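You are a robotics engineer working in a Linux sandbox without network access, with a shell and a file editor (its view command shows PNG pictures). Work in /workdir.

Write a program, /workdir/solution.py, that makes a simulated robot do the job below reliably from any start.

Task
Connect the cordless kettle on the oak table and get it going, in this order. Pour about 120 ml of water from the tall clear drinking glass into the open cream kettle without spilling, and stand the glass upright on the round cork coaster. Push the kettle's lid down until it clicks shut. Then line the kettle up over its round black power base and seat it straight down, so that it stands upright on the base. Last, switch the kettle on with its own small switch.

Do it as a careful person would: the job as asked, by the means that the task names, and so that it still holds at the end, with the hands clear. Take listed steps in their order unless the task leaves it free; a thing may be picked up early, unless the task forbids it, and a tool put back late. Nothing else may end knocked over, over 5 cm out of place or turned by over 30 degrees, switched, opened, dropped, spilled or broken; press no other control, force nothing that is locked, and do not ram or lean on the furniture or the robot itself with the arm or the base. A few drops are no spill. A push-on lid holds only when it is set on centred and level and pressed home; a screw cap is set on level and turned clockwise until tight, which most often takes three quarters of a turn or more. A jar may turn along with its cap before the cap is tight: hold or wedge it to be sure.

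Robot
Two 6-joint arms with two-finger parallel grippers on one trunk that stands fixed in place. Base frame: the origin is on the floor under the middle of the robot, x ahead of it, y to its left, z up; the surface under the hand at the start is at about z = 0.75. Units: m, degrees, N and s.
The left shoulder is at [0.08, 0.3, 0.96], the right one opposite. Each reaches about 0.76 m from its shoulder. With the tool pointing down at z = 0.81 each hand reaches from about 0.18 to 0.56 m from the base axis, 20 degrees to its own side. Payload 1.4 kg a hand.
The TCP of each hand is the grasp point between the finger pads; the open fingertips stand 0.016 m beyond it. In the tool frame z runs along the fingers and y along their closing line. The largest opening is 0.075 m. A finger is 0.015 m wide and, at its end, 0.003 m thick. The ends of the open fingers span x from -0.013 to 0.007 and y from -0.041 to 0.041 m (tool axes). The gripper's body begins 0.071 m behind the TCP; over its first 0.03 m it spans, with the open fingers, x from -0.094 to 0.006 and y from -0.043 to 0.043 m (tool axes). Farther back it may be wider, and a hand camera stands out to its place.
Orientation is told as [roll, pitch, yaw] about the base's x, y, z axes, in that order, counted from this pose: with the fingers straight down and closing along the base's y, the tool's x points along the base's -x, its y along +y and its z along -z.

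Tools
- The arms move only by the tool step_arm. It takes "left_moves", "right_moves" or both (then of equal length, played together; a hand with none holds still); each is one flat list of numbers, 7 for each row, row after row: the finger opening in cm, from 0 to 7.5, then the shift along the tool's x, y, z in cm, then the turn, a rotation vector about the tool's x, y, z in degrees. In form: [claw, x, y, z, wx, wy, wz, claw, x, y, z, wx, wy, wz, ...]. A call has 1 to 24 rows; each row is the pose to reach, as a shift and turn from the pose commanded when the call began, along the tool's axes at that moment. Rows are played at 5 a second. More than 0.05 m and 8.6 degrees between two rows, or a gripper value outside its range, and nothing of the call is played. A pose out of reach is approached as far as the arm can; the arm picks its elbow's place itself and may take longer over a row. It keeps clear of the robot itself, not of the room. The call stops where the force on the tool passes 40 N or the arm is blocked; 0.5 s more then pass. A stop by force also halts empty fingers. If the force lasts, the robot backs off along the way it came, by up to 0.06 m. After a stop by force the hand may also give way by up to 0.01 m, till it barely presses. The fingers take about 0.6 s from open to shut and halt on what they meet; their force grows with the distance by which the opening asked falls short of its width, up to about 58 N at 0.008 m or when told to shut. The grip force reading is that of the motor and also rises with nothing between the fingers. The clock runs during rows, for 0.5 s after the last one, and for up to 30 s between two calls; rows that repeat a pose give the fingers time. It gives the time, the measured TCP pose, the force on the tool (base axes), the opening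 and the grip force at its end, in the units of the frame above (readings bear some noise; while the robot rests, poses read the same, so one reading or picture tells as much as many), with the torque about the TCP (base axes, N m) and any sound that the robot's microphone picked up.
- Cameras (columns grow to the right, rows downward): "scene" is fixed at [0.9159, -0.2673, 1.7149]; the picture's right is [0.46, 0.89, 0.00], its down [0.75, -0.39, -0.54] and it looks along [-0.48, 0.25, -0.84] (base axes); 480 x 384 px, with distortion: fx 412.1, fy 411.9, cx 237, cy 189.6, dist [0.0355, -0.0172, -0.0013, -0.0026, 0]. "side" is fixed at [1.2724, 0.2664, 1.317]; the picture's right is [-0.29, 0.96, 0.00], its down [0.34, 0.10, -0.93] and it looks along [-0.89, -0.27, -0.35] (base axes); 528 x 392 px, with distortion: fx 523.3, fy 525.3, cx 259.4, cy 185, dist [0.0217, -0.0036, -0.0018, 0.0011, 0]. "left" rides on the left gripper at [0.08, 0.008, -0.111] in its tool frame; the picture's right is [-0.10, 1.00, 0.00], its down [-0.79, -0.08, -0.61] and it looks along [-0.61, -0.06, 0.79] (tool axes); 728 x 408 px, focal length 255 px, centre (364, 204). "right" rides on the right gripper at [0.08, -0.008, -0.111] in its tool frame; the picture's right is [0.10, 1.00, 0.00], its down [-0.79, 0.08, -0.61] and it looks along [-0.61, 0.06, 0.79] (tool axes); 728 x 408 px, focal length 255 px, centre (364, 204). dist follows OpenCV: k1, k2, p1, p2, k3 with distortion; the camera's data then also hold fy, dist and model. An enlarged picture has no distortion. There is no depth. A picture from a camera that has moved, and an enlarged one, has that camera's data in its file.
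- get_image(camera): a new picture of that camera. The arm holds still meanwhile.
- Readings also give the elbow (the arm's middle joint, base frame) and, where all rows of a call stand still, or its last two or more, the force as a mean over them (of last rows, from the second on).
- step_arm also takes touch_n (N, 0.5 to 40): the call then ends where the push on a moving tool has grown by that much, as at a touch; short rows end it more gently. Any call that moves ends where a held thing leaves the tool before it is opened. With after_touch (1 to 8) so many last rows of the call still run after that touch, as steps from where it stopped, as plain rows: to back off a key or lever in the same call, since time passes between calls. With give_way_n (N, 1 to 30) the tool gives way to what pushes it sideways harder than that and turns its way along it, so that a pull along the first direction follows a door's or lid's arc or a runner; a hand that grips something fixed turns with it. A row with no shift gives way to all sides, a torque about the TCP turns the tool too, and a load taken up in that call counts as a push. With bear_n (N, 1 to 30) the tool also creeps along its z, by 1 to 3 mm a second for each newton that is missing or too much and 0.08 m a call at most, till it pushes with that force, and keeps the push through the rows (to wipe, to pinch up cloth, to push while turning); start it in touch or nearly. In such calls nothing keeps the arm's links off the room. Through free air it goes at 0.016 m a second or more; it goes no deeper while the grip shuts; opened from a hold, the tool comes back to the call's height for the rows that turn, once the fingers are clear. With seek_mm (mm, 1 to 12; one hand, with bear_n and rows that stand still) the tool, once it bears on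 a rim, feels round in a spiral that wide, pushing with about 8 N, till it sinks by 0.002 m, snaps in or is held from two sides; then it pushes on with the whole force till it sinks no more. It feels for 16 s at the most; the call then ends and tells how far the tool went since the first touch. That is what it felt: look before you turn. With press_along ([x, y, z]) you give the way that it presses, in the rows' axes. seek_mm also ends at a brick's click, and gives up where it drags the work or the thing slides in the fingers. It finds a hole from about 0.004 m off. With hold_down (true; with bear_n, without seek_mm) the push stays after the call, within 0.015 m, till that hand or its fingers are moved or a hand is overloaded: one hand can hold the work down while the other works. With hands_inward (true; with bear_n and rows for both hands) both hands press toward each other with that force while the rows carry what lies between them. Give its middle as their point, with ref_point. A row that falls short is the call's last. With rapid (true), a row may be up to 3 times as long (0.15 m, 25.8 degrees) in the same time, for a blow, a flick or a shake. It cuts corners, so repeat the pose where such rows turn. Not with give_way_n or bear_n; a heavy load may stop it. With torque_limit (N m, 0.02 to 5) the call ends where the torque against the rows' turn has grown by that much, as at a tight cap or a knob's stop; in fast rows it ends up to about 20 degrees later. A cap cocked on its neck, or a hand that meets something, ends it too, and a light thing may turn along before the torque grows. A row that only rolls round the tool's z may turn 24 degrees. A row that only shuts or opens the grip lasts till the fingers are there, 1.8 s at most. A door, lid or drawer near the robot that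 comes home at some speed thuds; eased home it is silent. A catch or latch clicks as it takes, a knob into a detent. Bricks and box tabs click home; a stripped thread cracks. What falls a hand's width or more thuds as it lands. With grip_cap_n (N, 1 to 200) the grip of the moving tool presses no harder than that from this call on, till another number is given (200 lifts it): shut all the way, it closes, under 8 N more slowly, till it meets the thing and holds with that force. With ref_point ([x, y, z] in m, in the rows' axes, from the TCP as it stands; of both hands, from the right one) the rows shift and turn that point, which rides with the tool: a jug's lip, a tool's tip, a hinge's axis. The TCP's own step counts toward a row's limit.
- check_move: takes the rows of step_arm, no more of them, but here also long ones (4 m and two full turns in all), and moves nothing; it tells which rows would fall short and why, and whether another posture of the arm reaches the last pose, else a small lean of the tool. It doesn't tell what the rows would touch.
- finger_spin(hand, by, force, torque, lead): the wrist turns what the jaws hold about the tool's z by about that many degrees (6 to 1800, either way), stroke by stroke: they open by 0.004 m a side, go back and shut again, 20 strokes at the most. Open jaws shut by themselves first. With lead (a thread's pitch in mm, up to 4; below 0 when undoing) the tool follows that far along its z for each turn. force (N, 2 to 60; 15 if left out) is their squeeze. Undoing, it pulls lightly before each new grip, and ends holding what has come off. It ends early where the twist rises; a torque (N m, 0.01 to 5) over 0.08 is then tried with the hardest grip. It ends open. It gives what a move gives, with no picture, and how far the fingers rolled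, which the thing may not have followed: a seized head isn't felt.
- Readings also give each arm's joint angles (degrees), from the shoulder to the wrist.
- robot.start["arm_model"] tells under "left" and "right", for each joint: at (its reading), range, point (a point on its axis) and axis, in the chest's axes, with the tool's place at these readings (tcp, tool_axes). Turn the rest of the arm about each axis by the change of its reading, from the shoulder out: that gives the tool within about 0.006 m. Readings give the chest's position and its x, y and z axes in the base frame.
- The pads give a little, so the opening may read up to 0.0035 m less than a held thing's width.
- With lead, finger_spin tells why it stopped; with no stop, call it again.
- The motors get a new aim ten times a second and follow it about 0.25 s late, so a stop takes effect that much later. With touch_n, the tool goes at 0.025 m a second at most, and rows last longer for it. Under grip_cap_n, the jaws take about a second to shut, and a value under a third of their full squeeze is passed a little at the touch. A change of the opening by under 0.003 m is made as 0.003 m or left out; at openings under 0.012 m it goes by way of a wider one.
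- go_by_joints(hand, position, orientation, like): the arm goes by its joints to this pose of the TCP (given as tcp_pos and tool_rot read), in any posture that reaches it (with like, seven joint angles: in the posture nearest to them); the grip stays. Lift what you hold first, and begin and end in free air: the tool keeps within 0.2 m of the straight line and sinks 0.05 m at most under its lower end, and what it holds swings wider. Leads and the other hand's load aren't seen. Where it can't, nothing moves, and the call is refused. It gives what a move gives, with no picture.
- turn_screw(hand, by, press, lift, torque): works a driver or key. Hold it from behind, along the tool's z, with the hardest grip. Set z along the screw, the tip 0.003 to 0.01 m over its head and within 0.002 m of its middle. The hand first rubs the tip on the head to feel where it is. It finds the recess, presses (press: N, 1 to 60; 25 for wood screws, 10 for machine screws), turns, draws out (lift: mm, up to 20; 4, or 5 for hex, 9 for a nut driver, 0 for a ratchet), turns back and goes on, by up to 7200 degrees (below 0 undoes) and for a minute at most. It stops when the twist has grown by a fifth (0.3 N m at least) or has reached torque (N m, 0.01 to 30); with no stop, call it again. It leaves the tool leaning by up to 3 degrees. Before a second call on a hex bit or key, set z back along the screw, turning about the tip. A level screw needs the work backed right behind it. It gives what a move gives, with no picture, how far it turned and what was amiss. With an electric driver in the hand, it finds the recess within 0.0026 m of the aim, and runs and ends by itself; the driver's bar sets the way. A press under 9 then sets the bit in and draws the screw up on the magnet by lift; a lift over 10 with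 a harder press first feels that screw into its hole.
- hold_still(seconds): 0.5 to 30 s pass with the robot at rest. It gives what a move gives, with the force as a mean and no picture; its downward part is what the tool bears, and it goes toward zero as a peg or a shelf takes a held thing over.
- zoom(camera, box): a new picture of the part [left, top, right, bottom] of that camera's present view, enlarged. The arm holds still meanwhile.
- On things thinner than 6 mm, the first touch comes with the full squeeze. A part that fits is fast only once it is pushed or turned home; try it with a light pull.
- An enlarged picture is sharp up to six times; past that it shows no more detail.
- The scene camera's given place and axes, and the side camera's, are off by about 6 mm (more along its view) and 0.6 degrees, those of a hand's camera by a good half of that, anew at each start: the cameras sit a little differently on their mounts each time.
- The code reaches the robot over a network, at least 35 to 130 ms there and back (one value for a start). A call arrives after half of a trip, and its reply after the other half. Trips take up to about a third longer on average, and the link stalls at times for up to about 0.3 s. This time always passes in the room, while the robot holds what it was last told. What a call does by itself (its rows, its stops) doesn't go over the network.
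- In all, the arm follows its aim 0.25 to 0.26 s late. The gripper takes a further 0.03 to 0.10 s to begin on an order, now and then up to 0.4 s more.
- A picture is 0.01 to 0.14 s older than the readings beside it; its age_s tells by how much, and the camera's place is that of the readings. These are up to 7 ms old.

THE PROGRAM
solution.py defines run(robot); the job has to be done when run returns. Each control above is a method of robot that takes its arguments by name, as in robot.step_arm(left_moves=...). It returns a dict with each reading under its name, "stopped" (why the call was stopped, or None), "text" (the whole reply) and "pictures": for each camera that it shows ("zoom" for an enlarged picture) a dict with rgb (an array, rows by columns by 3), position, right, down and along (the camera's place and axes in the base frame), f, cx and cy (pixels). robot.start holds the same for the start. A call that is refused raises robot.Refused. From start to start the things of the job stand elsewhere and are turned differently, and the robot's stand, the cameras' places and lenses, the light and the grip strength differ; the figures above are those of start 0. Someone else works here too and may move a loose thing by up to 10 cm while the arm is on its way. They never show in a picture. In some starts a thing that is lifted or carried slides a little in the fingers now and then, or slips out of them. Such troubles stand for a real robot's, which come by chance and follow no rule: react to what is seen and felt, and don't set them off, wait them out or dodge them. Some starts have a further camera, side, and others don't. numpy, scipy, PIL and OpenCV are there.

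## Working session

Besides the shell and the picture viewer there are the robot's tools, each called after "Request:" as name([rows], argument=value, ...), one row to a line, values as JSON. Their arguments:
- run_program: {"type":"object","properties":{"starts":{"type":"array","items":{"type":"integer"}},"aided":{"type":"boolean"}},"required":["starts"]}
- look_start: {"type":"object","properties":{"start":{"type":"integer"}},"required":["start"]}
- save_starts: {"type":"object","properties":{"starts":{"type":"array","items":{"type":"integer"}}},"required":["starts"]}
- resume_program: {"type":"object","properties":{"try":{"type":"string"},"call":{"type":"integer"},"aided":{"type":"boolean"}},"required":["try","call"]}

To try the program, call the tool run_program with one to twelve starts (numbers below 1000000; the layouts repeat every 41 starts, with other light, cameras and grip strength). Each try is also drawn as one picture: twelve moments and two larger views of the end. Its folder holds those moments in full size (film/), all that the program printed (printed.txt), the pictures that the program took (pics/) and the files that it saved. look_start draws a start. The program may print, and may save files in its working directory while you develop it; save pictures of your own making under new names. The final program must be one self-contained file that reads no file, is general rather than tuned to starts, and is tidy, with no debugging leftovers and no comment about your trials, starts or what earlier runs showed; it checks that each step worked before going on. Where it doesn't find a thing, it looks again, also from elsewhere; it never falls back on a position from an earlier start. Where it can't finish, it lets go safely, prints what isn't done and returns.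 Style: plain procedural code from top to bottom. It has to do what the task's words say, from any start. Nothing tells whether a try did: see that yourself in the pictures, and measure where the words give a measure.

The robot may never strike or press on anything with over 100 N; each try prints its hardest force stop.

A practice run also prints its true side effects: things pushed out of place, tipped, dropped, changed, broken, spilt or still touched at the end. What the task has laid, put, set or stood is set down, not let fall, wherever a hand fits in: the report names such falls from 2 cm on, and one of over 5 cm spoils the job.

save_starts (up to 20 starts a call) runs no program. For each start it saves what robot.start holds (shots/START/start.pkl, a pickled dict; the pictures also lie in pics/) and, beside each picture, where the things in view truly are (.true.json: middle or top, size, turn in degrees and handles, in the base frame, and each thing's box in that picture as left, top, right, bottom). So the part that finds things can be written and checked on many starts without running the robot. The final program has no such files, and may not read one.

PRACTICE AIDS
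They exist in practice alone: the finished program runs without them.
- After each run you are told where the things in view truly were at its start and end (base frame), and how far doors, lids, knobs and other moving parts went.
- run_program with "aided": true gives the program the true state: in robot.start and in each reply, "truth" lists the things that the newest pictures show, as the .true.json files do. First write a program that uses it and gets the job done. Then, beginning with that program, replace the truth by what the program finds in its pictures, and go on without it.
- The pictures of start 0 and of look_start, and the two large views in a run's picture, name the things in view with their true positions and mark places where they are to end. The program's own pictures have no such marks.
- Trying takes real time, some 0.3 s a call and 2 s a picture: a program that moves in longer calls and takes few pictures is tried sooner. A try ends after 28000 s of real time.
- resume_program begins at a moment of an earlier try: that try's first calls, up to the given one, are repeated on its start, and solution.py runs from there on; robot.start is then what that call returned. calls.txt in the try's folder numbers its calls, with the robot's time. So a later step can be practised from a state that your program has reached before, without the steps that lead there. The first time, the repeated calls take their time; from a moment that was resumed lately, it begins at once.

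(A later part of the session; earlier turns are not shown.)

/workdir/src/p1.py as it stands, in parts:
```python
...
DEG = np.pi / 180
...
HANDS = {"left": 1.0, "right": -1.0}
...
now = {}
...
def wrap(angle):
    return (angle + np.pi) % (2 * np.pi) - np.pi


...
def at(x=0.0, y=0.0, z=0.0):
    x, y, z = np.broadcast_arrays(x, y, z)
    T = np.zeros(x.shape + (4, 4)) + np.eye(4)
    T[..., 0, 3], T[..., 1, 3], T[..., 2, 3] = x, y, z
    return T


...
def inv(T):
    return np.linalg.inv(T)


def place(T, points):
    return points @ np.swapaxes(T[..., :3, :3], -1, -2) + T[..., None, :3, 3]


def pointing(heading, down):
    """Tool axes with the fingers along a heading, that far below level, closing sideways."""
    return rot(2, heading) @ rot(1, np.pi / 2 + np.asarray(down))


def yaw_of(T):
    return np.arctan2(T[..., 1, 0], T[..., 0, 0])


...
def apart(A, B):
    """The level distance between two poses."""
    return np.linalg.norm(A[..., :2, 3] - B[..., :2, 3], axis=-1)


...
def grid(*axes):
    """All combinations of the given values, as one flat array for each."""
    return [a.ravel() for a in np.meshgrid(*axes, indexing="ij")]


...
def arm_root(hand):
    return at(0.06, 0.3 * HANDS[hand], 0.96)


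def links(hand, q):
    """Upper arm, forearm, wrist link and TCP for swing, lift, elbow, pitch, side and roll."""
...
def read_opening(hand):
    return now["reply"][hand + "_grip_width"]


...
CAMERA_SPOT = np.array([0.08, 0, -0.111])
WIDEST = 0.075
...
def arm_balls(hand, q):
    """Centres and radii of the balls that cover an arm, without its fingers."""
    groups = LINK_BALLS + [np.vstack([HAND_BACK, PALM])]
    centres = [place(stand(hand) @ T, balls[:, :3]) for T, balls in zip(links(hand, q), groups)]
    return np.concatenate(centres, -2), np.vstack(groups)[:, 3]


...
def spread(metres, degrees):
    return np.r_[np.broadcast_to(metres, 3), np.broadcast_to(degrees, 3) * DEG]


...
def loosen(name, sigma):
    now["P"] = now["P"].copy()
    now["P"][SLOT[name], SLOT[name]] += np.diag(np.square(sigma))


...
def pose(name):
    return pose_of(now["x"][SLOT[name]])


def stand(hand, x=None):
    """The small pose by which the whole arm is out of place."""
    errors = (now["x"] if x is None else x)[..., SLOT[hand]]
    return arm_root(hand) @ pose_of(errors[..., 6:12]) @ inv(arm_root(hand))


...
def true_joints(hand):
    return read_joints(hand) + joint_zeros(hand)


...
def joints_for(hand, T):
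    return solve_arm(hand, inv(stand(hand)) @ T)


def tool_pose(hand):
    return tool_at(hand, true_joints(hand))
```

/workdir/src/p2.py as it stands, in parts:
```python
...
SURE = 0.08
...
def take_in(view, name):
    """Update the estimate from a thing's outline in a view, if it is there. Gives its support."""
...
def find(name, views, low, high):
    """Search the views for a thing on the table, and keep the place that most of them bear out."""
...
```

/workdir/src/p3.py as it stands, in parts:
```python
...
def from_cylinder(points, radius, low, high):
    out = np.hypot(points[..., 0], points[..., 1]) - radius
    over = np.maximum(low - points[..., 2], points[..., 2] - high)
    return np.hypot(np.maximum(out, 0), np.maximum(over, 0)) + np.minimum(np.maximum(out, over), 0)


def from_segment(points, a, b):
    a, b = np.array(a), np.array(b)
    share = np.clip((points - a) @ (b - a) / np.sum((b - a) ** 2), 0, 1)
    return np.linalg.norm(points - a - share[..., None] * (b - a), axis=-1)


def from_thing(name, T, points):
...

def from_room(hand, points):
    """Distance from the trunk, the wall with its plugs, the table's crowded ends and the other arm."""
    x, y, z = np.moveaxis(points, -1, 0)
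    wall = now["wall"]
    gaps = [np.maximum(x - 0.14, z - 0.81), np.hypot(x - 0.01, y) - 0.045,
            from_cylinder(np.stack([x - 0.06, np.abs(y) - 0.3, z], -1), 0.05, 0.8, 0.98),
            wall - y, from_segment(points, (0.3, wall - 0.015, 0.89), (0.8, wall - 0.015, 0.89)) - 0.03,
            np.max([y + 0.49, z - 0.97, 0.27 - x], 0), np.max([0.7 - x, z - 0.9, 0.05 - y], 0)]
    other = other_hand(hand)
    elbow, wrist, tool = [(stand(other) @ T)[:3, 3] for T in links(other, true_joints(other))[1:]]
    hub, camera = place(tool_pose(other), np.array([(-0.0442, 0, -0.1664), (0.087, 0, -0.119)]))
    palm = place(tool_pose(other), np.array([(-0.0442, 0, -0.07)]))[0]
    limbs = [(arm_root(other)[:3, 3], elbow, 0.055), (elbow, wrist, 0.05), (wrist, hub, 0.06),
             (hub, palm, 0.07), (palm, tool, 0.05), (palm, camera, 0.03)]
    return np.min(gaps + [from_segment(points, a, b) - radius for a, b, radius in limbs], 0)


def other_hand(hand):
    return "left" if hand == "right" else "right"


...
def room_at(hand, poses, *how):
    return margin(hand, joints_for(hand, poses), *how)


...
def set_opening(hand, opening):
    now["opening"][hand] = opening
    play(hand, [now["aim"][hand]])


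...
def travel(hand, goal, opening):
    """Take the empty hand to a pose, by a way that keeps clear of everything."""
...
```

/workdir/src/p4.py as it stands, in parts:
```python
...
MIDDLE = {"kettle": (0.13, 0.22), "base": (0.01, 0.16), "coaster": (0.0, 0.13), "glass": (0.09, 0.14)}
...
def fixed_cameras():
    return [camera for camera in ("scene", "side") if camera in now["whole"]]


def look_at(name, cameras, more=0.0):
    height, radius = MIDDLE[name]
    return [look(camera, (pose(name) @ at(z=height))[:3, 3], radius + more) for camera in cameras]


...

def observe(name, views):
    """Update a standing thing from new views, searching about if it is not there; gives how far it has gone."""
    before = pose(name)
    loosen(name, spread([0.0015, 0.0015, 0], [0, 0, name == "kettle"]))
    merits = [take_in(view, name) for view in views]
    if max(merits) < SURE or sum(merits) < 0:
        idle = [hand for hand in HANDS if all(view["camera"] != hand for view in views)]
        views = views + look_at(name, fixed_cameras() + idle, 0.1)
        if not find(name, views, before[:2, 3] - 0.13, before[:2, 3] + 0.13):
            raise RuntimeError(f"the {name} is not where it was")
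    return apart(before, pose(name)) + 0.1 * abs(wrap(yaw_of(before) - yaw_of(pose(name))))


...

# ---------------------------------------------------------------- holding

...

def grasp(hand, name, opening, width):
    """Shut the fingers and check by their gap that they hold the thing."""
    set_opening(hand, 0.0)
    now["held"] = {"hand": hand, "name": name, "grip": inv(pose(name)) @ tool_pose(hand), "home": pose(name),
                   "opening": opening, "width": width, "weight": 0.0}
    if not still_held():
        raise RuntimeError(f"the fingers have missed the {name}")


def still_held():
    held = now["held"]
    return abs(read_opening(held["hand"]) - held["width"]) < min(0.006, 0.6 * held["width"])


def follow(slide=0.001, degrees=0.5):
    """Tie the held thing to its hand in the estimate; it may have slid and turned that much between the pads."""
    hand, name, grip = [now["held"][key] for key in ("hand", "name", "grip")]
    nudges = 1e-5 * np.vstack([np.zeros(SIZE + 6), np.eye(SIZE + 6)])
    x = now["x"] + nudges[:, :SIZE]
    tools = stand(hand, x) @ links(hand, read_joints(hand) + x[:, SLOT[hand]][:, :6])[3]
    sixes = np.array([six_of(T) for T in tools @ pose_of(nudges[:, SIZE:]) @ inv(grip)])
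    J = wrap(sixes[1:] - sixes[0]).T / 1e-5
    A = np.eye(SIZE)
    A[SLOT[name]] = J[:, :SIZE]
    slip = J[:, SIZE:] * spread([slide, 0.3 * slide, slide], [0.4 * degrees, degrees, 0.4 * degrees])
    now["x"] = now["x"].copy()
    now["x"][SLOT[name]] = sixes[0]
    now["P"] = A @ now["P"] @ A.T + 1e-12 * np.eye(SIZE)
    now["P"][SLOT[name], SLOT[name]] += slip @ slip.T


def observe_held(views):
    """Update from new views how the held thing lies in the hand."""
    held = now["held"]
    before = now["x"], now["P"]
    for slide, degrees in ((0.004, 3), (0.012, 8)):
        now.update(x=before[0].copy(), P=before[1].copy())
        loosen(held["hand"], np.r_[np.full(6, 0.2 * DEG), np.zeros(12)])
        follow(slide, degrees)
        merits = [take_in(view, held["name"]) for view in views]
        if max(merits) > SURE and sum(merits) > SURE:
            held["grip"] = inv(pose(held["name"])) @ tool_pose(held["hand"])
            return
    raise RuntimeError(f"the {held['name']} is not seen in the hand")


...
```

```bash
cd /workdir && cat src/p5.py
```

```text
# ---------------------------------------------------------------- the kettle's place

# With its handle to the left, the kettle is open to the right hand and handy for the left one.
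HANDY = at(0.48, 0.02, TABLE) @ rot(2, 95 * DEG)
BACK_ALONG_FINGERS = at(z=-np.array([0.075, 0.035, 0]))


def sliding_grips():
    """Ways onto the handle and the rim for sliding the kettle round, with opening, width and a cost."""
    aside, down = grid(np.arange(-60, 61, 15) * DEG, np.array([30, 45]) * DEG)
    handle = at(0.123, 0, 0.11) @ pointing(np.pi + aside, down) @ at(z=0.002)
    grips = [(grip @ BACK_ALONG_FINGERS, 0.05, 0.023, 0.001 * abs(turn)) for grip, turn in zip(handle, aside)]
    for side in (-1, 1) * (now["lid"] > 0):
        rim = rot(2, side * 142 * DEG) @ at(0.058, 0, 0.184) @ rot(1, -6 * DEG) @ pointing(-side * np.pi / 2, 40 * DEG)
        grips.append((at(z=np.array([0.07, 0.04, 0])) @ rim, 0.04, 0.006, 0.005))
    return grips


def awkwardness(T):
    crowding = sum(np.maximum(0.19 - apart(T, pose(name)), 0) for name in ("glass", "coaster"))
    return 0.03 * np.abs(wrap(yaw_of(T) - yaw_of(HANDY))) + 0.15 * apart(T, HANDY) + 0.25 * crowding


def best_stroke():
    """The hand, grip and path that bring the kettle nearest to its handy place in one go."""
    K = pose("kettle")
    spots = np.vstack([HANDY[:2, 3] + [(0, 0), (0.04, 0), (-0.04, 0), (0, 0.04), (0.04, 0.04), (-0.04, 0.04)], K[:2, 3]])
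    spot, share = grid(np.arange(len(spots)), [1, 0.8, 0.55, 0.3])
    t = np.linspace(0, 1, 9)[1:]
    x, y = K[:2, 3, None, None] + (spots[spot] - K[:2, 3]).T[..., None] * t
    paths = at(x, y, TABLE) @ rot(2, yaw_of(K) + wrap(yaw_of(HANDY) - yaw_of(K)) * share[:, None] * t)
    gains = awkwardness(K) - awkwardness(paths[:, -1])
    paths, gains = paths[gains > 0.002], gains[gains > 0.002]
    best = (0.0, None)
    for hand in HANDS:
        for ways, opening, width, cost in sliding_grips() * (len(paths) > 0):
            merits = rate(hand, (K @ ways)[None], opening, "kettle")
            if merits[0] > 0:
                merits = np.minimum(merits, rate(hand, paths @ ways[-1], width, "kettle", ways[-1]))
                merits = np.minimum(merits, rate(hand, paths[:, -1:] @ ways[0], opening, "kettle", ways[0]))
                merits = np.where(merits > 0, merits + gains - cost - 0.004 * (hand == "right"), -1)
                if merits.max() > best[0]:
                    best = merits.max(), (hand, ways, opening, width, paths[merits.argmax()])
    return best[1]


def make_handy(needs):
    """Slide the kettle round on the table until the arms have room for all that is still to come."""
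    for strokes_left in range(4, -1, -1):
        least = min(plan()[0] for plan in needs)
        stroke = best_stroke() if least < 0.012 and strokes_left else None
        if stroke is None:
            break
        hand, ways, opening, width, path = stroke
        reach(hand, "kettle", ways, opening)
        grasp(hand, "kettle", opening, width)
        carry(path, 0.0, 0.012, 4 * DEG)
        let_go()
        observe("kettle", [look(hand)] + look_at("kettle", [other_hand(hand)]))
        travel(hand, survey_poses(hand)[0], WIDEST)
    if least < 0:
        raise RuntimeError("the kettle cannot be brought to a handy place")


# ---------------------------------------------------------------- pouring

WANTED_DROP = 120e-6 / (np.pi * BORE ** 2)
FULL_GLASS, WATER_PER_METRE = 4.7, 9810 * np.pi * BORE ** 2  # newtons
GLASS_GRIPS = at(z=np.array([0.1, 0.105, 0.115, 0.125, 0.095])) @ pointing(0, np.array([24, 28, 32, 36, 20]) * DEG)
GLASS_WAYS = at(-np.array([0.075, 0.04, 0]))
HEADINGS = np.arange(-80, 91, 10) * DEG
# At each tilt of the glass: how far its lip is past the kettle's middle, and how high over the rim.
POUR_TILTS = np.array([0, 30, 50, 62, 75, 91]) * DEG
POUR_LIP = [-0.1, -0.085, -0.055, -0.022, -0.02, -0.02], [0.06, 0.06, 0.06, 0.048, 0.04, 0.04]


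def pour_poses(toward, spin, tilt):
    past, over = [np.interp(tilt, POUR_TILTS, values) for values in POUR_LIP]
    lip = at(*pose("kettle")[:3, 3]) @ rot(2, toward) @ at(past, 0, KETTLE_HEIGHT + over)
    return lip @ rot(1, tilt) @ at(-GLASS_RADIUS, 0, -GLASS_HEIGHT) @ rot(2, spin)


def plan_pour(grip):
    """The merit of the best way to pour, its direction, and how the hand is turned against that."""
    toward, spin = grid(np.arange(60, 131, 7) * DEG, np.arange(-55, -4, 10) * DEG)
    poses = pour_poses(toward[:, None], spin[:, None], POUR_TILTS)
    merits = rate("right", poses @ grip, 2 * GLASS_RADIUS, "glass", grip, FULL_GLASS)
    best = np.argmax(merits - 0.003 * np.abs(spin + 30 * DEG) - 0.001 * np.abs(toward - 100 * DEG))
    return merits[best], toward[best], spin[best]


def glass_merits(T, grip):
    """For each of HEADINGS, how well the hand can take the glass at T, or leave it there."""
    spots = at(*T[:3, 3]) @ rot(2, HEADINGS)[:, None]
    empty = supposing("glass", T, rate, "right", spots @ GLASS_WAYS @ grip, WIDEST, "glass")
    laden = rate("right", at(z=np.array([0.025, 0.04])) @ spots @ grip, 2 * GLASS_RADIUS, "glass", grip, FULL_GLASS)
    return np.minimum(empty, laden)


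def over_coaster(grip):
    """Poses of the glass just over the coaster, the best first, with their merits."""
    top = pose("coaster") @ at(z=COASTER_HEIGHT)
    merits = glass_merits(top, grip)
    merits = np.where(merits > 0, merits - 0.001 * np.abs(HEADINGS - 40 * DEG), -1)
    order = np.argsort(-merits)
    return at(*top[:2, 3], top[2, 3] + 0.02) @ rot(2, HEADINGS[order]), merits[order]


def plan_glass(to_pour=True):
    """The merit, heading and grip for taking the glass, such that they suit the coaster and the pouring too."""
    options = []
    for rank, grip in enumerate(GLASS_GRIPS):
        goals, merits = over_coaster(grip)
        merit, goal = merits[0], goals[0]
        if to_pour:
            pouring, toward, spin = plan_pour(grip)
            merit, goal = min(merit, pouring), pour_poses(toward, spin, 0.0)
        merits = np.minimum(glass_merits(pose("glass"), grip), merit + 0.003)
        options += [(merit - 0.0007 * rank - 0.001 * abs(heading - yaw_of(goal)), heading, grip, goal)
                    for merit, heading in zip(merits, HEADINGS) if merit > 0]
    for option in sorted(options, key=lambda option: -option[0]):
        _, heading, grip, goal = option
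        paths = carry_paths(at(*pose("glass")[:2, 3], TABLE + 0.03) @ rot(2, heading), goal)[0]
        if rate("right", paths @ grip, 2 * GLASS_RADIUS, "glass", grip, FULL_GLASS).max() > 0:
            return option
    return -1, None, None, None


def take_glass(to_pour):
    merit, heading, grip, goal = plan_glass(to_pour)
    if merit < 0:
        raise RuntimeError("there is no way to take the glass")
    watch("left", "glass", goal)
    now["x"][SLOT["glass"]][5] = heading
    reach("right", "glass", GLASS_WAYS @ grip, WIDEST)
    grasp("right", "glass", WIDEST, 0.059)
    lift(0.03, glass_weight())


def glass_weight():
    return FULL_GLASS - WATER_PER_METRE * (now["levels"][0] - now["levels"][-1] if now["levels"] else 0)


def tilt_that_keeps(level):
    """The tilt at which the water stops running out once it is down to this level."""
    tilts, x = np.linspace(60, 89, 200)[:, None] * DEG, np.linspace(-BORE, BORE, 200)
    depth = GLASS_HEIGHT - GLASS_FLOOR + 0.003 / np.cos(tilts) - (BORE - x) * np.tan(tilts)
    levels = GLASS_FLOOR + np.average(np.maximum(depth, 0), 1, np.sqrt(np.maximum(BORE ** 2 - x ** 2, 0)))
    return np.interp(-level, -np.minimum.accumulate(levels), tilts[:, 0])


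def measure_level():
    """Let the water in the held glass come to rest and read its level, trying one camera after another."""
    call("hold_still", seconds=3.0)
    highest = now["levels"][-1] + 0.012 if now["levels"] else 0.13
    own, views = look("right"), look_at("glass", ["left"])
    observe_held([own] + views)
    readings = [water_level(views[0], highest)]
    for camera in fixed_cameras() + ["right"]:
        if max(clear for _, clear in readings) < 0.15:
            readings.append(water_level(look_at("glass", [camera])[0], highest))
    level, clear = max(readings, key=lambda reading: reading[1])
    if clear < 0.05:
        raise RuntimeError("the water's level is not to be seen")
    now["levels"].append(level)
    return level


def tip_glass(toward, spin, tilt):
    """Tip the glass over the kettle, wait while the water runs, and right it again."""
    held = now["held"]
    before, slow = held["weight"], tilt_that_keeps(now["levels"][-1]) - 4 * DEG
    after = before - WATER_PER_METRE * (now["levels"][-1] - now["levels"][0] + WANTED_DROP)
    try:
        carry(pour_poses(toward, spin, np.linspace(0, slow, 16)))
        carry(pour_poses(toward, spin, np.linspace(slow, tilt, 8)), np.linspace(before, after, 8), 0.004, 1 * DEG)
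        call("hold_still", seconds=3.0)
    finally:
        if still_held():
            follow()
            carry(pour_poses(toward, spin, np.linspace(tilt_of(pose("glass")), 0, 16)))


def pour():
    """Pour in a few goes, reading the level after each and learning from it how far to tip."""
    make_handy([plan_glass, plan_lid, plan_carry])
    take_glass(True)
    lag, tilt = 1.5 * DEG, None
    for _ in range(8):
        merit, toward, spin = plan_pour(now["held"]["grip"])
        if merit < 0:
            raise RuntimeError("there is no room to pour")
        if tilt is None or apart(pose("glass"), pour_poses(toward, spin, 0.0)) > 0.02:
            carry(way_to(pour_poses(toward, spin, 0.0)))
        level = measure_level()
        goal = now["levels"][0] - WANTED_DROP
        if level < goal + 0.0025:
            print(f"Poured about {(now['levels'][0] - level) / WANTED_DROP * 120:.0f} ml.")
            return
        if tilt is not None:
            lag = np.clip(tilt - tilt_that_keeps(level), -2 * DEG, 8 * DEG)
        if observe("kettle", look_at("kettle", ["left"])) > 0.015:
            tilt = None
            continue
        learn_trim("right")
        tilt = tilt_that_keeps(goal + 0.012 * (level > goal + 0.035)) + lag
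        tip_glass(toward, spin, tilt)
    raise RuntimeError("the water is not down to its mark")


def stand_glass():
    """Stand the glass in the middle of the coaster, and see that it is there."""
    if now["held"] is None:
        if apart(pose("glass"), pose("coaster")) < 0.014:
            return
        take_glass(False)
    for _ in range(4):
        goals, merits = over_coaster(now["held"]["grip"])
        if merits[0] < 0:
            raise RuntimeError("the coaster is out of reach")
        carry(way_to(goals[0]))
        views = [look("right")] + look_at("glass", ["left"], 0.03)
        observe_held(views)
        moved = observe("coaster", views)
        learn_trim("right")
        if moved < 0.015:
            break
    set_down(at(*pose("coaster")[:2, 3], TABLE + COASTER_HEIGHT - 0.001) @ rot(2, yaw_of(goals[0])))
    let_go()
    views = [look("right")] + look_at("glass", ["left"], 0.03)
    observe("coaster", views)
    observe("glass", views)
    if apart(pose("glass"), pose("coaster")) > 0.014:
        raise RuntimeError("the glass is not in the middle of the coaster")
    travel("right", survey_poses("right")[0], WIDEST)


# ---------------------------------------------------------------- the lid

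def best_of(paths, opening, cost):
    """The merit of the best of some paths on the kettle for the left hand, and that path."""
    merits = rate("left", pose("kettle") @ paths, opening, "kettle")
    best = np.argmax(merits - cost)
    return merits[best], paths[best]


def plan_lid():
    """Both fingertips come up behind the open lid and push it along its arc."""
    aside, down = grid(np.arange(-40, 41, 10) * DEG, np.array([30, 40, 50]) * DEG)
    spots = lid_pose(LID_OPEN - np.array([0, 0, 8, 16, 24]) * DEG) @ at(-0.02, 0, 0.204 + np.array([0.07, 0.025, 0, 0, 0]))
    paths = at(*spots[:, :3, 3].T) @ pointing(np.pi + aside, down)[:, None] @ at(z=-0.014)
    return best_of(paths, 0.06, 0.004 * np.abs(aside) + 0.004 * np.abs(down - 40 * DEG))


def plan_press():
    heading, down = grid(np.arange(0, 360, 15) * DEG, np.array([45, 55, 65, 75]) * DEG)
    paths = at(-0.008, 0, 0.203 + np.array([0.06, 0.015, 0])) @ pointing(heading, down)[:, None] @ inv(TCP_TO_TIP)
    return best_of(paths, 0.05, -0.005 * down)


def press_until_click(hand, T, depths):
    """Press straight down from a pose, a little deeper each time; tells whether something clicked."""
    clicks = now["clicks"]
    for depth in depths:
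        move(hand, at(z=-depth) @ T, 0.005)
        if now["clicks"] > clicks:
            break
    return now["clicks"] > clicks


def see_lid():
    """Settle from the pictures whether the lid is open or down."""
    views = look_at("kettle", list(HANDS) + fixed_cameras())
    before, results = (now["x"], now["P"]), []
    for angle in (0.0, LID_OPEN):
        now.update(x=before[0].copy(), P=before[1].copy(), shaken=None)
        set_lid(angle)
        results.append((sum(take_in(view, "kettle") for view in views), angle))
    now.update(x=before[0], P=before[1], shaken=None)
    set_lid(max(results)[1])
    observe("kettle", views)


def shut_lid():
    """Push the lid over; unless it has clicked by then, press it home."""
    clicks = now["clicks"]
    see_lid()
    if now["lid"] > 0:
        make_handy([plan_lid])
        path = plan_lid()[1]
        reach("left", "kettle", path[:2], 0.06)
        drive("left", joints_for("left", pose("kettle") @ path[2:]), 0.008, 3 * DEG)
        call("hold_still", seconds=1.0)
        move("left", pose("kettle") @ path[0])
        now["way_out"]["left"] = None
        see_lid()
    if now["lid"] > 0:
        raise RuntimeError("the lid is still open")
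    if now["clicks"] == clicks:
        make_handy([plan_press])
        path = plan_press()[1]
        reach("left", "kettle", path[:2], 0.05)
        press_until_click("left", pose("kettle") @ path[2], np.arange(0.005, 0.031, 0.005))
        move("left", pose("kettle") @ path[0])
        now["way_out"]["left"] = None


# ---------------------------------------------------------------- the base

FULL_KETTLE = 11.3  # newtons
# The fingers pinch the handle and stand against the wall with their tips, which bears the kettle's leverage.
CARRY_WAYS = at(0.068, 0, 0.125) @ pointing(np.pi, 50 * DEG) @ inv(TCP_TO_TIP) @ BACK_ALONG_FINGERS
SEAT_YAWS = np.arange(170, 256, 5) * DEG


def plan_seat(grip):
    """The merit of the best way to turn the kettle on its base, and that pose."""
    seats = at(*pose("base")[:2, 3], TABLE + BASE_SEAT) @ rot(2, SEAT_YAWS)[:, None]
    laden = rate("left", at(z=np.array([0.024, 0.036])) @ seats @ grip, 0.02, "kettle", grip, FULL_KETTLE)
    empty = [supposing("kettle", seat, rate, "left", (seat @ CARRY_WAYS)[None], 0.045, "kettle") for seat in seats[:, 0]]
    merits = np.minimum(laden, np.ravel(empty))
    q = joints_for("left", seats[:, 0] @ grip)
    sunk = tool_at("left", q - FULL_KETTLE * sag_of("left", q, "kettle", grip)) - seats[:, 0] @ grip
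    best = np.argmax(merits - 0.15 * np.linalg.norm(sunk[:, :3, 3], axis=1) - 0.005 * np.abs(SEAT_YAWS - 220 * DEG))
    return merits[best], seats[best, 0]


def plan_carry():
    """The merit of taking the kettle, with its lid down, where it stands and carrying it to its base."""
    K, grip, lid = pose("kettle"), CARRY_WAYS[-1], now["lid"]
    now["lid"] = 0.0
    merit, seat = plan_seat(grip)
    paths = carry_paths(at(z=0.045) @ upright(K), at(z=0.024) @ seat)[0]
    carrying = rate("left", paths @ grip, 0.02, "kettle", grip, FULL_KETTLE).max()
    taking = rate("left", (K @ CARRY_WAYS)[None], 0.045, "kettle")[0]
    now["lid"] = lid
    return min(merit, carrying, taking), seat


def off_centre():
    return (pose("kettle") - pose("base"))[:2, 3]


def is_seated():
    return np.linalg.norm(off_centre()) < 0.006 and tilt_of(pose("kettle")) < 5.5 * DEG


def look_at_seat():
    """Update the held kettle and its base from all sides; gives how far the base has gone."""
    views = [look(camera, (pose("base") @ at(z=0.07))[:3, 3], 0.19) for camera in ["right"] + fixed_cameras()]
    views.insert(0, look("left"))
    observe_held(views)
    return observe("base", views)


def seat_kettle():
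    """Carry the kettle over its base, line it up and lower it; if it lands off centre, lift it and aim off."""
    if is_seated():
        return
    watch("right", "base", pose("base"))
    observe("base", look_at("base", ["right"]))
    make_handy([plan_carry])
    reach("left", "kettle", CARRY_WAYS, 0.045)
    set_opening("left", 0.028)
    move("left", pose("kettle") @ at(-0.015) @ CARRY_WAYS[-1], 0.005)
    grasp("left", "kettle", 0.045, 0.021)
    lift(0.045, FULL_KETTLE)
    observe_held([look("left")] + look_at("kettle", ["right"]))
    learn_trim("left")
    drift = np.zeros(2)
    for _ in range(4):
        for _ in range(4):
            merit, seat = plan_seat(now["held"]["grip"])
            if merit < 0:
                raise RuntimeError("the base is out of reach")
            seat = at(*-drift) @ seat
            carry(np.concatenate([way_to(at(z=0.024) @ seat), [at(z=0.036) @ seat]]), None, 0.045, 8 * DEG)
            look_at_seat()
            learn_trim("left")
            if np.linalg.norm(off_centre() + drift) < 0.006:
                break
        set_down(at(*pose("base")[:2, 3] - drift, seat[2, 3]) @ rot(2, yaw_of(seat)))
        look_at_seat()
        if is_seated():
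            break
        drift = np.clip(drift + off_centre(), -0.015, 0.015)
        lift(0.036, FULL_KETTLE)
    else:
        raise RuntimeError("the kettle does not land in the middle of its base")
    let_go()
    views = [look("left")] + look_at("base", ["right"] + fixed_cameras(), 0.05)
    observe("base", views)
    observe("kettle", views)
    if not is_seated():
        raise RuntimeError("the kettle is not seated on its base")


# ---------------------------------------------------------------- the switch

def switch_on():
    """Press the paddle down with the shut fingers until it clicks, and see that it stays on."""
    aside, down = grid(np.arange(-60, 61, 15) * DEG, np.array([35, 45, 55]) * DEG)
    tips = SWITCH @ at(0.004, 0, 0.003 + np.array([0.05, 0.02, 0])) @ pointing(np.pi + aside, down)[:, None]
    merit, path = best_of(tips @ inv(TCP_TO_TIP), 0.0, 0.003 * np.abs(aside) + 0.005 * np.abs(down - 45 * DEG))
    if merit < 0:
        raise RuntimeError("the switch is out of reach")
    reach("left", "kettle", path[:2], 0.0)
    clicked = press_until_click("left", pose("kettle") @ path[2], np.arange(0.002, 0.017, 0.002))
    move("left", pose("kettle") @ path[0])
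    now["way_out"]["left"] = None
    look("left", (pose("kettle") @ SWITCH)[:3, 3], 0.04)
    if not clicked:
        raise RuntimeError("the switch has not clicked")


# ---------------------------------------------------------------- the job

STEPS = [("pouring the water into the kettle", pour), ("standing the glass on the coaster", stand_glass),
         ("shutting the lid", shut_lid), ("seating the kettle on its base", seat_kettle),
         ("switching the kettle on", switch_on)]


def begin(robot):
    now.update(robot=robot, reply=robot.start, clicks=0, wall=0.475, wanted={}, held=None, levels=[])
    now.update(aim={hand: read_pose(hand) for hand in HANDS}, trim={hand: np.zeros(6) for hand in HANDS},
               opening=dict.fromkeys(HANDS, WIDEST), way_out=dict.fromkeys(HANDS))
    begin_estimate()
    now["whole"] = {camera: make_view(camera, picture) for camera, picture in robot.start["pictures"].items()}
    for hand in HANDS:
        rise(hand)
        take_in(dict(now["whole"][hand], free=np.ones_like(now["whole"][hand]["free"])), "fingers")


def put_back():
    """Stand what is held where it was taken, or else right where it is."""
    held = now["held"]
    if held["weight"] > 0 and still_held():
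        follow()
        goal = held["home"]
        try:
            carry(np.concatenate([way_to(at(z=0.025) @ goal), [at(z=0.037) @ goal]]), None, 0.04, 8 * DEG)
        except RuntimeError:
            goal = at(*pose(held["name"])[:2, 3], TABLE) @ rot(2, yaw_of(pose(held["name"])))
        if still_held():
            set_down(goal)


def clear_hands():
    """Put down and let go of what is held, and take both hands up and away."""
    moves = [put_back, let_go] * (now["held"] is not None)
    moves += [lambda hand=hand: withdraw(hand) for hand in HANDS]
    for action in moves:
        try:
            action()
        except (RuntimeError, now["robot"].Refused) as trouble:
            print(f"While clearing the hands: {trouble}.")


def withdraw(hand):
    draw_back(hand)
    if margin(hand, true_joints(hand), read_opening(hand)) < 0.005:
        back_off(hand)
    travel(hand, survey_poses(hand)[0], WIDEST)


def run(robot):
    begin(robot)
    for number, (words, step) in enumerate(STEPS):
        for attempt in range(5):
            try:
                if attempt:
                    survey(["kettle", "base", "coaster", "glass"])
                know_all()
                now["wall"] = max(now["wall"], pose("base")[1, 3] + 0.165) if number + attempt == 0 else now["wall"]
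                step()
                break
            except (RuntimeError, robot.Refused) as trouble:
                print(f"Trouble with {words}: {trouble}.")
                clear_hands()
        else:
            print("Not done: " + "; ".join(words for words, _ in STEPS[number:]) + ".")
            return
    clear_hands()
    print("All steps are done.")
```

```bash
cd /workdir && cat dev/harness.py dev/mk.sh dev/fake.py dev/fk.py dev/show.py dev/lib.py
```

```text
# ======== development harness (not part of the final program)
import pickle, time, traceback, zlib
np.set_printoptions(precision=3, suppress=True, linewidth=200)
H = dict(log=[], truth={}, t0=time.time(), n=0)
TN = {'kettle': 'kettle', 'base': 'kettle base', 'coaster': 'coaster', 'glass': 'tall glass', 'bowl': 'sugar bowl'}
def note_truth(r):
    for t in r.get("truth") or []:
        H["truth"][t["name"] + ("_top" if "top" in t else "")] = dict(t, n=H['n'])
def slim(r):
    r = {k: v for k, v in r.items() if k != 'truth'}
    if r.get('pictures'):
        r['pictures'] = {c: dict(p, rgb=cv2.imencode('.png', np.asarray(p['rgb'], np.uint8))[1].tobytes()) for c, p in r['pictures'].items()}
    return r
class Spy:
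    def __init__(s, robot):
        s.r = robot; s.start = robot.start; s.Refused = robot.Refused; note_truth(robot.start)
        H['log'].append(dict(name='start', kw={}, r=slim(robot.start), truth=dict(H['truth'])))
    def __getattr__(s, name):
        def f(**kw):
            r = getattr(s.r, name)(**kw); H['n'] += 1; note_truth(r)
            H['log'].append(dict(name=name, kw=kw, r=slim(r), truth=dict(H['truth']), aim=dict(now.get('aim', {})), wanted=dict(now.get('wanted', {})),
                state={k: (now[k].copy() if hasattr(now[k], 'copy') else now[k]) for k in ('x', 'P', 'known', 'lid', 'held') if k in now} if r.get('pictures') else dict(x=now['x'].copy())))
            odd = [l for l in r['text'].split('\n') if l.startswith('heard') or 'out of reach' in l]
            if odd or r.get('stopped'): say('!!', r.get('stopped') or '', odd)
            return r
        return f
TR = []
def say(*a): TR.append('#%d %.0fs ' % (H['n'], now['reply']['time']) + ' '.join(map(str, a)))
def terr(name):
    t = H['truth'].get(TN[name])
    if t is None or name not in now['known']: return ''
    c = (pose(name) @ (at(0.0315, 0, 0.1) if name == 'kettle' else at(z=0.088 * (name == 'glass'))))[:3, 3]
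    return 'est %s y%.0f t%.1f | true err %s foot %.3f y%.0f t%.1f age %d' % (pose(name)[:3, 3], yaw_of(pose(name)) / DEG, tilt_of(pose(name)) / DEG, ((c - t['centre'])[:2] * 1000).round(), t['foot_top_z'][0], t['yaw'], t['tilt'], H['n'] - t['n'])
MER = []
def wrapf(fn, show):
    f = globals()[fn]
    def g(*a, **k):
        if fn in ('observe', 'observe_held', 'find', 'see_lid'): del MER[:]
        try: r = f(*a, **k)
        except Exception as e: say(fn, 'RAISED', repr(e)[:150], ' '.join(MER) if fn[0] == 'o' else ''); raise
        t = show(r, *a)
        if t is not None: say(fn, t)
        return r
    globals()[fn] = g
def gr(): g = now['held']['grip']; return 'grip %s down %.1f roll %.1f w %.4f' % ((g[:3, 3] * 1000).round(), -np.arcsin(g[2, 2]) / DEG, np.arcsin(g[2, 1]) / DEG, read_opening(now['held']['hand']))
wrapf('take_in', lambda r, v, n: MER.append('%s:%.2f' % (v['camera'][:2], r)) if n != 'fingers' else None)
wrapf('find', lambda r, n, *a: '%s %s %s %s' % (n, r, ' '.join(MER[-8:]), terr(n)))
wrapf('observe', lambda r, n, *a: '%s %.0fmm %s %s' % (n, r * 1000, ' '.join(MER[:5]), terr(n)))
wrapf('observe_held', lambda r, *a: '%s %s %s' % (' '.join(MER), gr(), terr(now['held']['name'])))
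wrapf('see_lid', lambda r, *a: '%.0f' % (now['lid'] / DEG))
wrapf('grasp', lambda r, h, n, *a: '%s %s %s' % (h, n, gr()))
wrapf('let_go', lambda r: '')
wrapf('learn_trim', lambda r, h: '%.0fmm %s' % (r * 1000, (now['trim'][h] / DEG).round(1)))
wrapf('water_level', lambda r, v, *a: '%s %.1f clear %.2f' % (v['camera'], r[0] * 1000, r[1]))
wrapf('tip_glass', lambda r, *a: str((np.array(a) / DEG).round(1)))
wrapf('carry', lambda r, *a: 'W %.1f lag %.0fmm %s' % (now['held']['weight'], 1000 * np.linalg.norm(read_pose(now['held']['hand'])[:3, 3] - now['aim'][now['held']['hand']][:3, 3]), terr(now['held']['name'])))
wrapf('press_until_click', lambda r, *a: str(r))
real_run = run
def run(robot):
    try: real_run(Spy(robot))
    except Exception: traceback.print_exc(file=__import__('sys').stdout)
    finally:
        pickle.dump(H['log'], open('log.pkl', 'wb')); open('trace.txt', 'w').write('\n'.join(TR) + '\n'); print('calls', H['n'], 'sim', now['reply']['time'], 'real %.0f cpu %.0f' % (time.time() - H['t0'], time.process_time()))
#!/bin/bash
cd /workdir; if [ "$1" = final ]; then cat src/p[1-9].py > solution.py; else cat src/p[1-9].py "$@" dev/harness.py > solution.py; fi; python -c "import ast;ast.parse(open('solution.py').read())"; wc -l solution.py
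"""Planner dry run with ideal kinematics and true places."""
from lib import *
import traceback
class Fake:
    class Refused(Exception): pass
    def __init__(s, n):
        s.start=start(n); s.r={k:v for k,v in s.start.items() if k!='pictures'}; s.t=0; s.calls=0; s.th=things(n); s.level=0.08; s.worst=1
    def put(s,h,T):
        q=solve_arm(h,T); g=HANDS[h]; s.r[h+'_joint angles']=list(np.degrees([-g*q[0],q[1],0,q[2],q[3],g*q[4]+np.pi/2,-g*q[5]]))
        s.r[h+'_tcp_pos']=T[:3,3]; s.r[h+'_tool_rot']=Rotation.from_matrix(T[:3,:3]@FINGERS_DOWN).as_euler('xyz',True)
    def reply(s): s.calls+=1; return dict(s.r,stopped=None,text='')
    def step_arm(s,**kw):
        (k,v),=kw.items(); h=k.split('_')[0]; rows=np.reshape(v,(-1,7)); s.t+=len(rows)*0.2+0.6
        P=at(*(rows[:,1:4]/100).T); P[:,:3,:3]=Rotation.from_rotvec(rows[:,4:]*DEG).as_matrix(); Q=np.concatenate([[np.eye(4)],P]); D=inv(Q[:-1])@Q[1:]
        if len(rows)>24 or np.linalg.norm(D[:,:3,3],axis=1).max()>0.05 or Rotation.from_matrix(D[:,:3,:3]).magnitude().max()>8.6*DEG: raise s.Refused('rows %d %.3f %.1f'%(len(rows),np.linalg.norm(D[:,:3,3],axis=1).max(),Rotation.from_matrix(D[:,:3,:3]).magnitude().max()/DEG))
        T=now['aim'][h]@P[-1]
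        if holds(h) and now['held']['weight']>0: T=links(h,now['wanted'][h])[3]
        s.put(h,T); s.r[h+'_grip_width']=rows[-1,0]/100
        if rows[-1,0]==0: s.r[h+'_grip_width']=s.width
        return s.reply()
    def go_by_joints(s,**kw): return s.reply()
    def hold_still(s,seconds): s.t+=seconds; return s.reply()
def dry(n,change=None,verbose=False):
    R=Fake(n); R.width=0; notes=[]; G=globals(); keep=dict(G)
    def survey(names):
        for k in names:
            if k not in now['known']: stands_at(k,tpose(R.th,k)@(np.eye(4) if k=='kettle' else np.eye(4)),0.002,1)
        if change and not notes: change(); notes.append('')
    def grasp(h,name,o,w): R.width=w; keep['grasp'](h,name,o,w); notes.append('%s:%s%.0f'%(h[0],name[0] if w>0.01 else 'rim',yaw_of(pose(name))/DEG%360))
    def let_go(): nm=now['held']['name']; R.width=0; keep['let_go'](); notes.append('>%.0f'%(yaw_of(pose(nm))/DEG%360))
    def measure_level(): now['levels'].append(R.level); return R.level
    def tip_glass(a,b,t): keep['tip_glass'](a,b,t); R.level=0.031; notes.append('pour %.0f %.0f m%.0f'%(a/DEG,b/DEG,1000*plan_pour(now['held']['grip'])[0]))
    def see_lid():
        if R.__dict__.get('seen'): set_lid(0.0); now['clicks']+=1
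        R.seen=True
    def press(h,T,d): move(h,T); return True
    G.update(survey=survey,grasp=grasp,let_go=let_go,measure_level=measure_level,tip_glass=tip_glass,see_lid=see_lid,press_until_click=press,look=lambda *a:None,observe=lambda *a:0,observe_held=lambda *a:None,take_in=lambda *a:0,print=lambda *a:notes.append('['+str(a[0]).replace('Trouble with ','').replace('All steps are done.','OK').replace('Poured about ','')+']'))
    t0=time.time()
    try: run(R)
    except Exception: traceback.print_exc()
    G.pop('print'); G.update({k:v for k,v in keep.items() if callable(v)})
    out=[]; [out.append(a) for a in notes if not (a.startswith('[') and a in out)]
    print('%2d'%n,' '.join(out),'| %d calls %.0fs cpu %.0f'%(R.calls,R.t,time.time()-t0),flush=True)
import lib
exec(open('fake.py').read().replace('from lib import *',''),lib.__dict__)
import sys
for n in map(int,sys.argv[1:]): lib.dry(n)
from lib import *
def restore(log,i,after=True):
    l=log[i]; now['reply']=l['reply']; begin_estimate(); st=l['state']
    now.update(x=st['x'].copy(),P=st['P'].copy(),known=set(st['known']),held=st.get('held'),shaken=None); set_lid(st['lid']); return view_of(l)
def shot(log,i,names,w=480,fit=True,plain=False):
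    v=restore(log,i); m=[take_in(v,n) if fit else support(v,n) for n in names if n in now['known']]
    im=bgr(v) if plain else draw(v,[n for n in names if n in now['known']]); im=cv2.resize(im,None,fx=w/im.shape[1],fy=w/im.shape[1],interpolation=cv2.INTER_AREA)
    cv2.putText(im,'#%d %s %s'%(i,v['camera'],np.round(m,2)),(4,14),0,0.5,(0,255,255),1); return im
if __name__=='__main__':
    ims=[]
    for a in sys.argv[2:]:
        r,s,names,calls=a.split(':'); log=load(int(r),s)
        ims+=[shot(log,int(i),[n for n in names.split(',') if n],int(sys.argv[1]),plain=not names) for i in calls.split(',')]
    mont(ims,'../v/a.jpg')
import sys,glob; sys.path.insert(0,'/workdir/dev')
from truth import things,start
from mont import mont
for f in sorted(glob.glob('/workdir/src/p[0-9].py')): exec(compile(open(f).read(),f,'exec'))
import pickle,time
np.set_printoptions(precision=3,suppress=True,linewidth=200)
TN={'kettle':'kettle','base':'kettle base','coaster':'coaster','glass':'tall glass','bowl':'sugar bowl'}
def tpose(th,name):
    t=th[TN[name]]; T=at(*t['centre'][:2],t['foot_top_z'][0])
    return T@rot(2,t['yaw']*DEG)@at(-0.0315) if name=='kettle' else T
def draw(view,names=None,scale=1):
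    im=view['rgb'].astype(np.uint8)[:,:,::-1].copy(); im[view['free']==0]=im[view['free']==0]//2+np.array([60,0,0],np.uint8)
    im=cv2.resize(im,None,fx=scale,fy=scale,interpolation=cv2.INTER_CUBIC)
    for n in (now['known'] if names is None else names):
        uv,nn,s,_,_=trace(view,n)
        if len(uv)<2: continue
        sc,fr=[a[0] for a in edge_scores(view,uv[None],nn,s,1.2)]
        for u,c,f in zip(uv,sc,fr):
            if f: cv2.circle(im,tuple(np.round(((u+.5)*scale-.5)*16).astype(int)),18,(0,255,0) if c>0.4 else (0,0,255),-1,shift=4)
    return im
def load(run,s='*'):
    f=glob.glob('/workdir/runs/%03d_start%s/log.pkl'%(run,s))[0]; log=pickle.load(open(f,'rb')); rep=None
    for l in log:
        if 'left_tcp_pos' in l['r']: rep=l['r']
        l['reply']=rep
    return log
def pic(p): return dict(p,rgb=cv2.imdecode(np.frombuffer(p['rgb'],np.uint8),1))
def view_of(l,c=None):
    now['reply']=l['reply']; k=c or list(l['r']['pictures'])[0]
    return make_view(c or l['kw']['camera'],pic(l['r']['pictures'][k]))
def bgr(v): return v['rgb'].astype(np.uint8)[:,:,::-1].copy()

def runs(run): return sorted(int(f.split('start')[1].split('/')[0]) for f in glob.glob('/workdir/runs/%03d_start*/log.pkl'%run))
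def err(th,n,T):
    E=inv(tpose(th,n))@T; return np.linalg.norm(E[:2,3])*1000,six_of(E)[5]/DEG
```

```bash
cd /workdir && python - <<'EOF'
import re
def sub(f, old, new):
    s=open(f).read(); assert s.count(old)==1,(f,s.count(old),old[:60]); open(f,'w').write(s.replace(old,new))
def between(f, a, b, new):
    s=open(f).read(); i=s.index(a); j=s.index(b,i); open(f,'w').write(s[:i]+new+s[j:])
between('src/p3.py','def from_room(','def other_hand(','''def from_arm(hand, q, points):
    _, elbow, wrist, tool = [stand(hand) @ T for T in links(hand, q)]
    hub, palm, camera = place(tool, np.array([(-0.0442, 0, -0.1664), (-0.0442, 0, -0.07), (0.087, 0, -0.119)]))
    shoulder, elbow, wrist, tool = [T[:3, 3] for T in (arm_root(hand), elbow, wrist, tool)]
    limbs = [(shoulder, elbow, 0.055), (elbow, wrist, 0.05), (wrist, hub, 0.06),
             (hub, palm, 0.07), (palm, tool, 0.05), (palm, camera, 0.03)]
    return np.min([from_segment(points, a, b) - radius for a, b, radius in limbs], 0)


def from_room(hand, points):
    """Distance from the trunk, the wall with its plugs, the table's crowded ends and the other arm."""
    x, y, z = np.moveaxis(points, -1, 0)
    wall, other = now["wall"], other_hand(hand)
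    return np.min([np.maximum(x - 0.14, z - 0.81), np.hypot(x - 0.01, y) - 0.045,
                   from_cylinder(np.stack([x - 0.06, np.abs(y) - 0.3, z], -1), 0.05, 0.8, 0.98),
                   wall - y, from_segment(points, (0.3, wall - 0.015, 0.89), (0.8, wall - 0.015, 0.89)) - 0.03,
                   np.max([y + 0.49, z - 0.97, 0.27 - x], 0), np.max([0.7 - x, z - 0.9, 0.05 - y], 0),
                   from_arm(other, true_joints(other), points)], 0)


''')
between('src/p4.py','def observe(','# ---------------------------------------------------------------- holding','''def convincing(merits):
    return max(merits) > SURE and sum(merits) > SURE


def observe(name, views):
    """Update a standing thing from new views, and from more if need be; gives how far it has gone."""
    before, views = pose(name), list(views)
    loosen(name, spread([0.0015, 0.0015, 0], [0, 0, name == "kettle"]))
    merits = [take_in(view, name) for view in views]
    for camera in list(HANDS) + fixed_cameras():
        if not convincing(merits) and all(view["camera"] != camera for view in views):
            views += look_at(name, [camera], 0.1)
            merits.append(take_in(views[-1], name))
    if not convincing(merits) and not find(name, views, before[:2, 3] - 0.13, before[:2, 3] + 0.13):
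        raise RuntimeError(f"the {name} is not where it was")
    return apart(before, pose(name)) + 0.1 * abs(wrap(yaw_of(before) - yaw_of(pose(name))))


def watch(hand, name, T, other_poses):
    """Bring the idle hand's camera to see a thing at T, out of the way of the other hand at the given poses."""
    target = (T @ at(z=MIDDLE[name][0]))[:3, 3]
    x, y, z, dip = grid([0.2, 0.26, 0.32, 0.42], HANDS[hand] * np.array([-0.04, 0.03, 0.1, 0.17, 0.25]),
                        [0.98, 1.04, 1.1, 1.17], np.array([12, 18]) * DEG)
    eyes = np.c_[x, y, z][:, None]
    down = np.arctan2(z - target[2], np.hypot(target[0] - x, target[1] - y))
    poses = at(x, y, z) @ pointing(np.arctan2(target[1] - y, target[0] - x), down + dip) @ at(*-CAMERA_SPOT)
    rays = eyes + np.linspace(0.05, 0.7, 12)[:, None] * (target - eyes)
    centres, radii = arm_balls(hand, joints_for(hand, poses))
    centres, radii = np.concatenate([centres, poses[:, None, :3, 3]], 1), np.r_[radii, 0.05]
    other = other_hand(hand)
    busy = joints_for(other, np.asarray(other_poses))
    room = np.min([room_at(hand, poses, WIDEST)] + [(from_arm(other, q, centres) - radii).min(1) / 2 for q in busy], 0)
    gaps = [from_thing(thing, pose(thing), rays) for thing in {"kettle", "bowl"} & now["known"]]
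    sight = np.min(gaps + [from_arm(other, busy[-1], rays)], (0, 2))
    merit = np.minimum(sight, 0.04) - 0.03 * np.abs(down - 38 * DEG) - 0.05 * np.linalg.norm(target - eyes[:, 0], axis=1)
    travel(hand, poses[np.argmax(merit - 5 * np.maximum(0.025 - room, 0))], WIDEST)


''')
between('src/p4.py','def grasp(','def follow(','''def grasp(hand, name, opening, width):
    """Shut the fingers and check by their gap that they hold the thing."""
    set_opening(hand, 0.0)
    now["held"] = {"hand": hand, "name": name, "grip": inv(pose(name)) @ tool_pose(hand), "home": pose(name),
                   "opening": opening, "width": width, "weight": 0.0}
    if not still_held():
        raise RuntimeError(f"the fingers have missed the {name}")


def still_held():
    return abs(read_opening(now["held"]["hand"]) - now["held"]["width"]) < 0.006


''')
sub('src/p4.py','if max(merits) > SURE and sum(merits) > SURE:\n            held["grip"]','if convincing(merits):\n            held["grip"]')
sub('src/p5.py','@ rim, 0.04, 0.006, 0.005))','@ rim, 0.04, 0.009, 0.005))')
EOF
grep -n "switch\|zoom" runs/017_start2/calls.txt | tail -3; ls runs/017_start2/pics | tail -4
```

```text
150:150 206.2 s zoom
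151:151 206.3 s zoom
162:162 222.6 s zoom
181_left.json
181_left.png
187_zoom.json
187_zoom.png
```

```bash
cd /workdir/dev && python show.py 640 17:2::162,155 && grep -n "take_in\|observe" ../runs/017_start2/trace.txt | tail -5 | cut -c1-200
```

```text
100:#144 200s observe base 0mm le:0.13 ri:0.39 sc:0.19 si:0.29 est [0.372 0.207 0.75 ] y0 t0.0 | true err [ 1. -0.] foot 0.750 y-6 t0.0 age 0
102:#151 206s observe base 0mm le:0.19 ri:0.38 sc:0.21 si:0.29 est [0.372 0.207 0.75 ] y0 t0.0 | true err [ 1. -0.] foot 0.750 y-6 t0.0 age 0
103:#151 206s observe kettle 0mm le:0.35 ri:0.40 sc:0.11 si:0.19 est [0.369 0.202 0.766] y-140 t0.7 | true err [1. 0.] foot 0.766 y-140 t0.0 age 0
104:#155 214s observe kettle 2mm le:0.29 est [0.37  0.203 0.766] y-140 t0.6 | true err [-4. -1.] foot 0.766 y-139 t0.0 age 0
106:#157 216s observe kettle 1mm le:0.39 est [0.37  0.204 0.765] y-140 t0.6 | true err [-3. -0.] foot 0.766 y-139 t0.0 age 0
```

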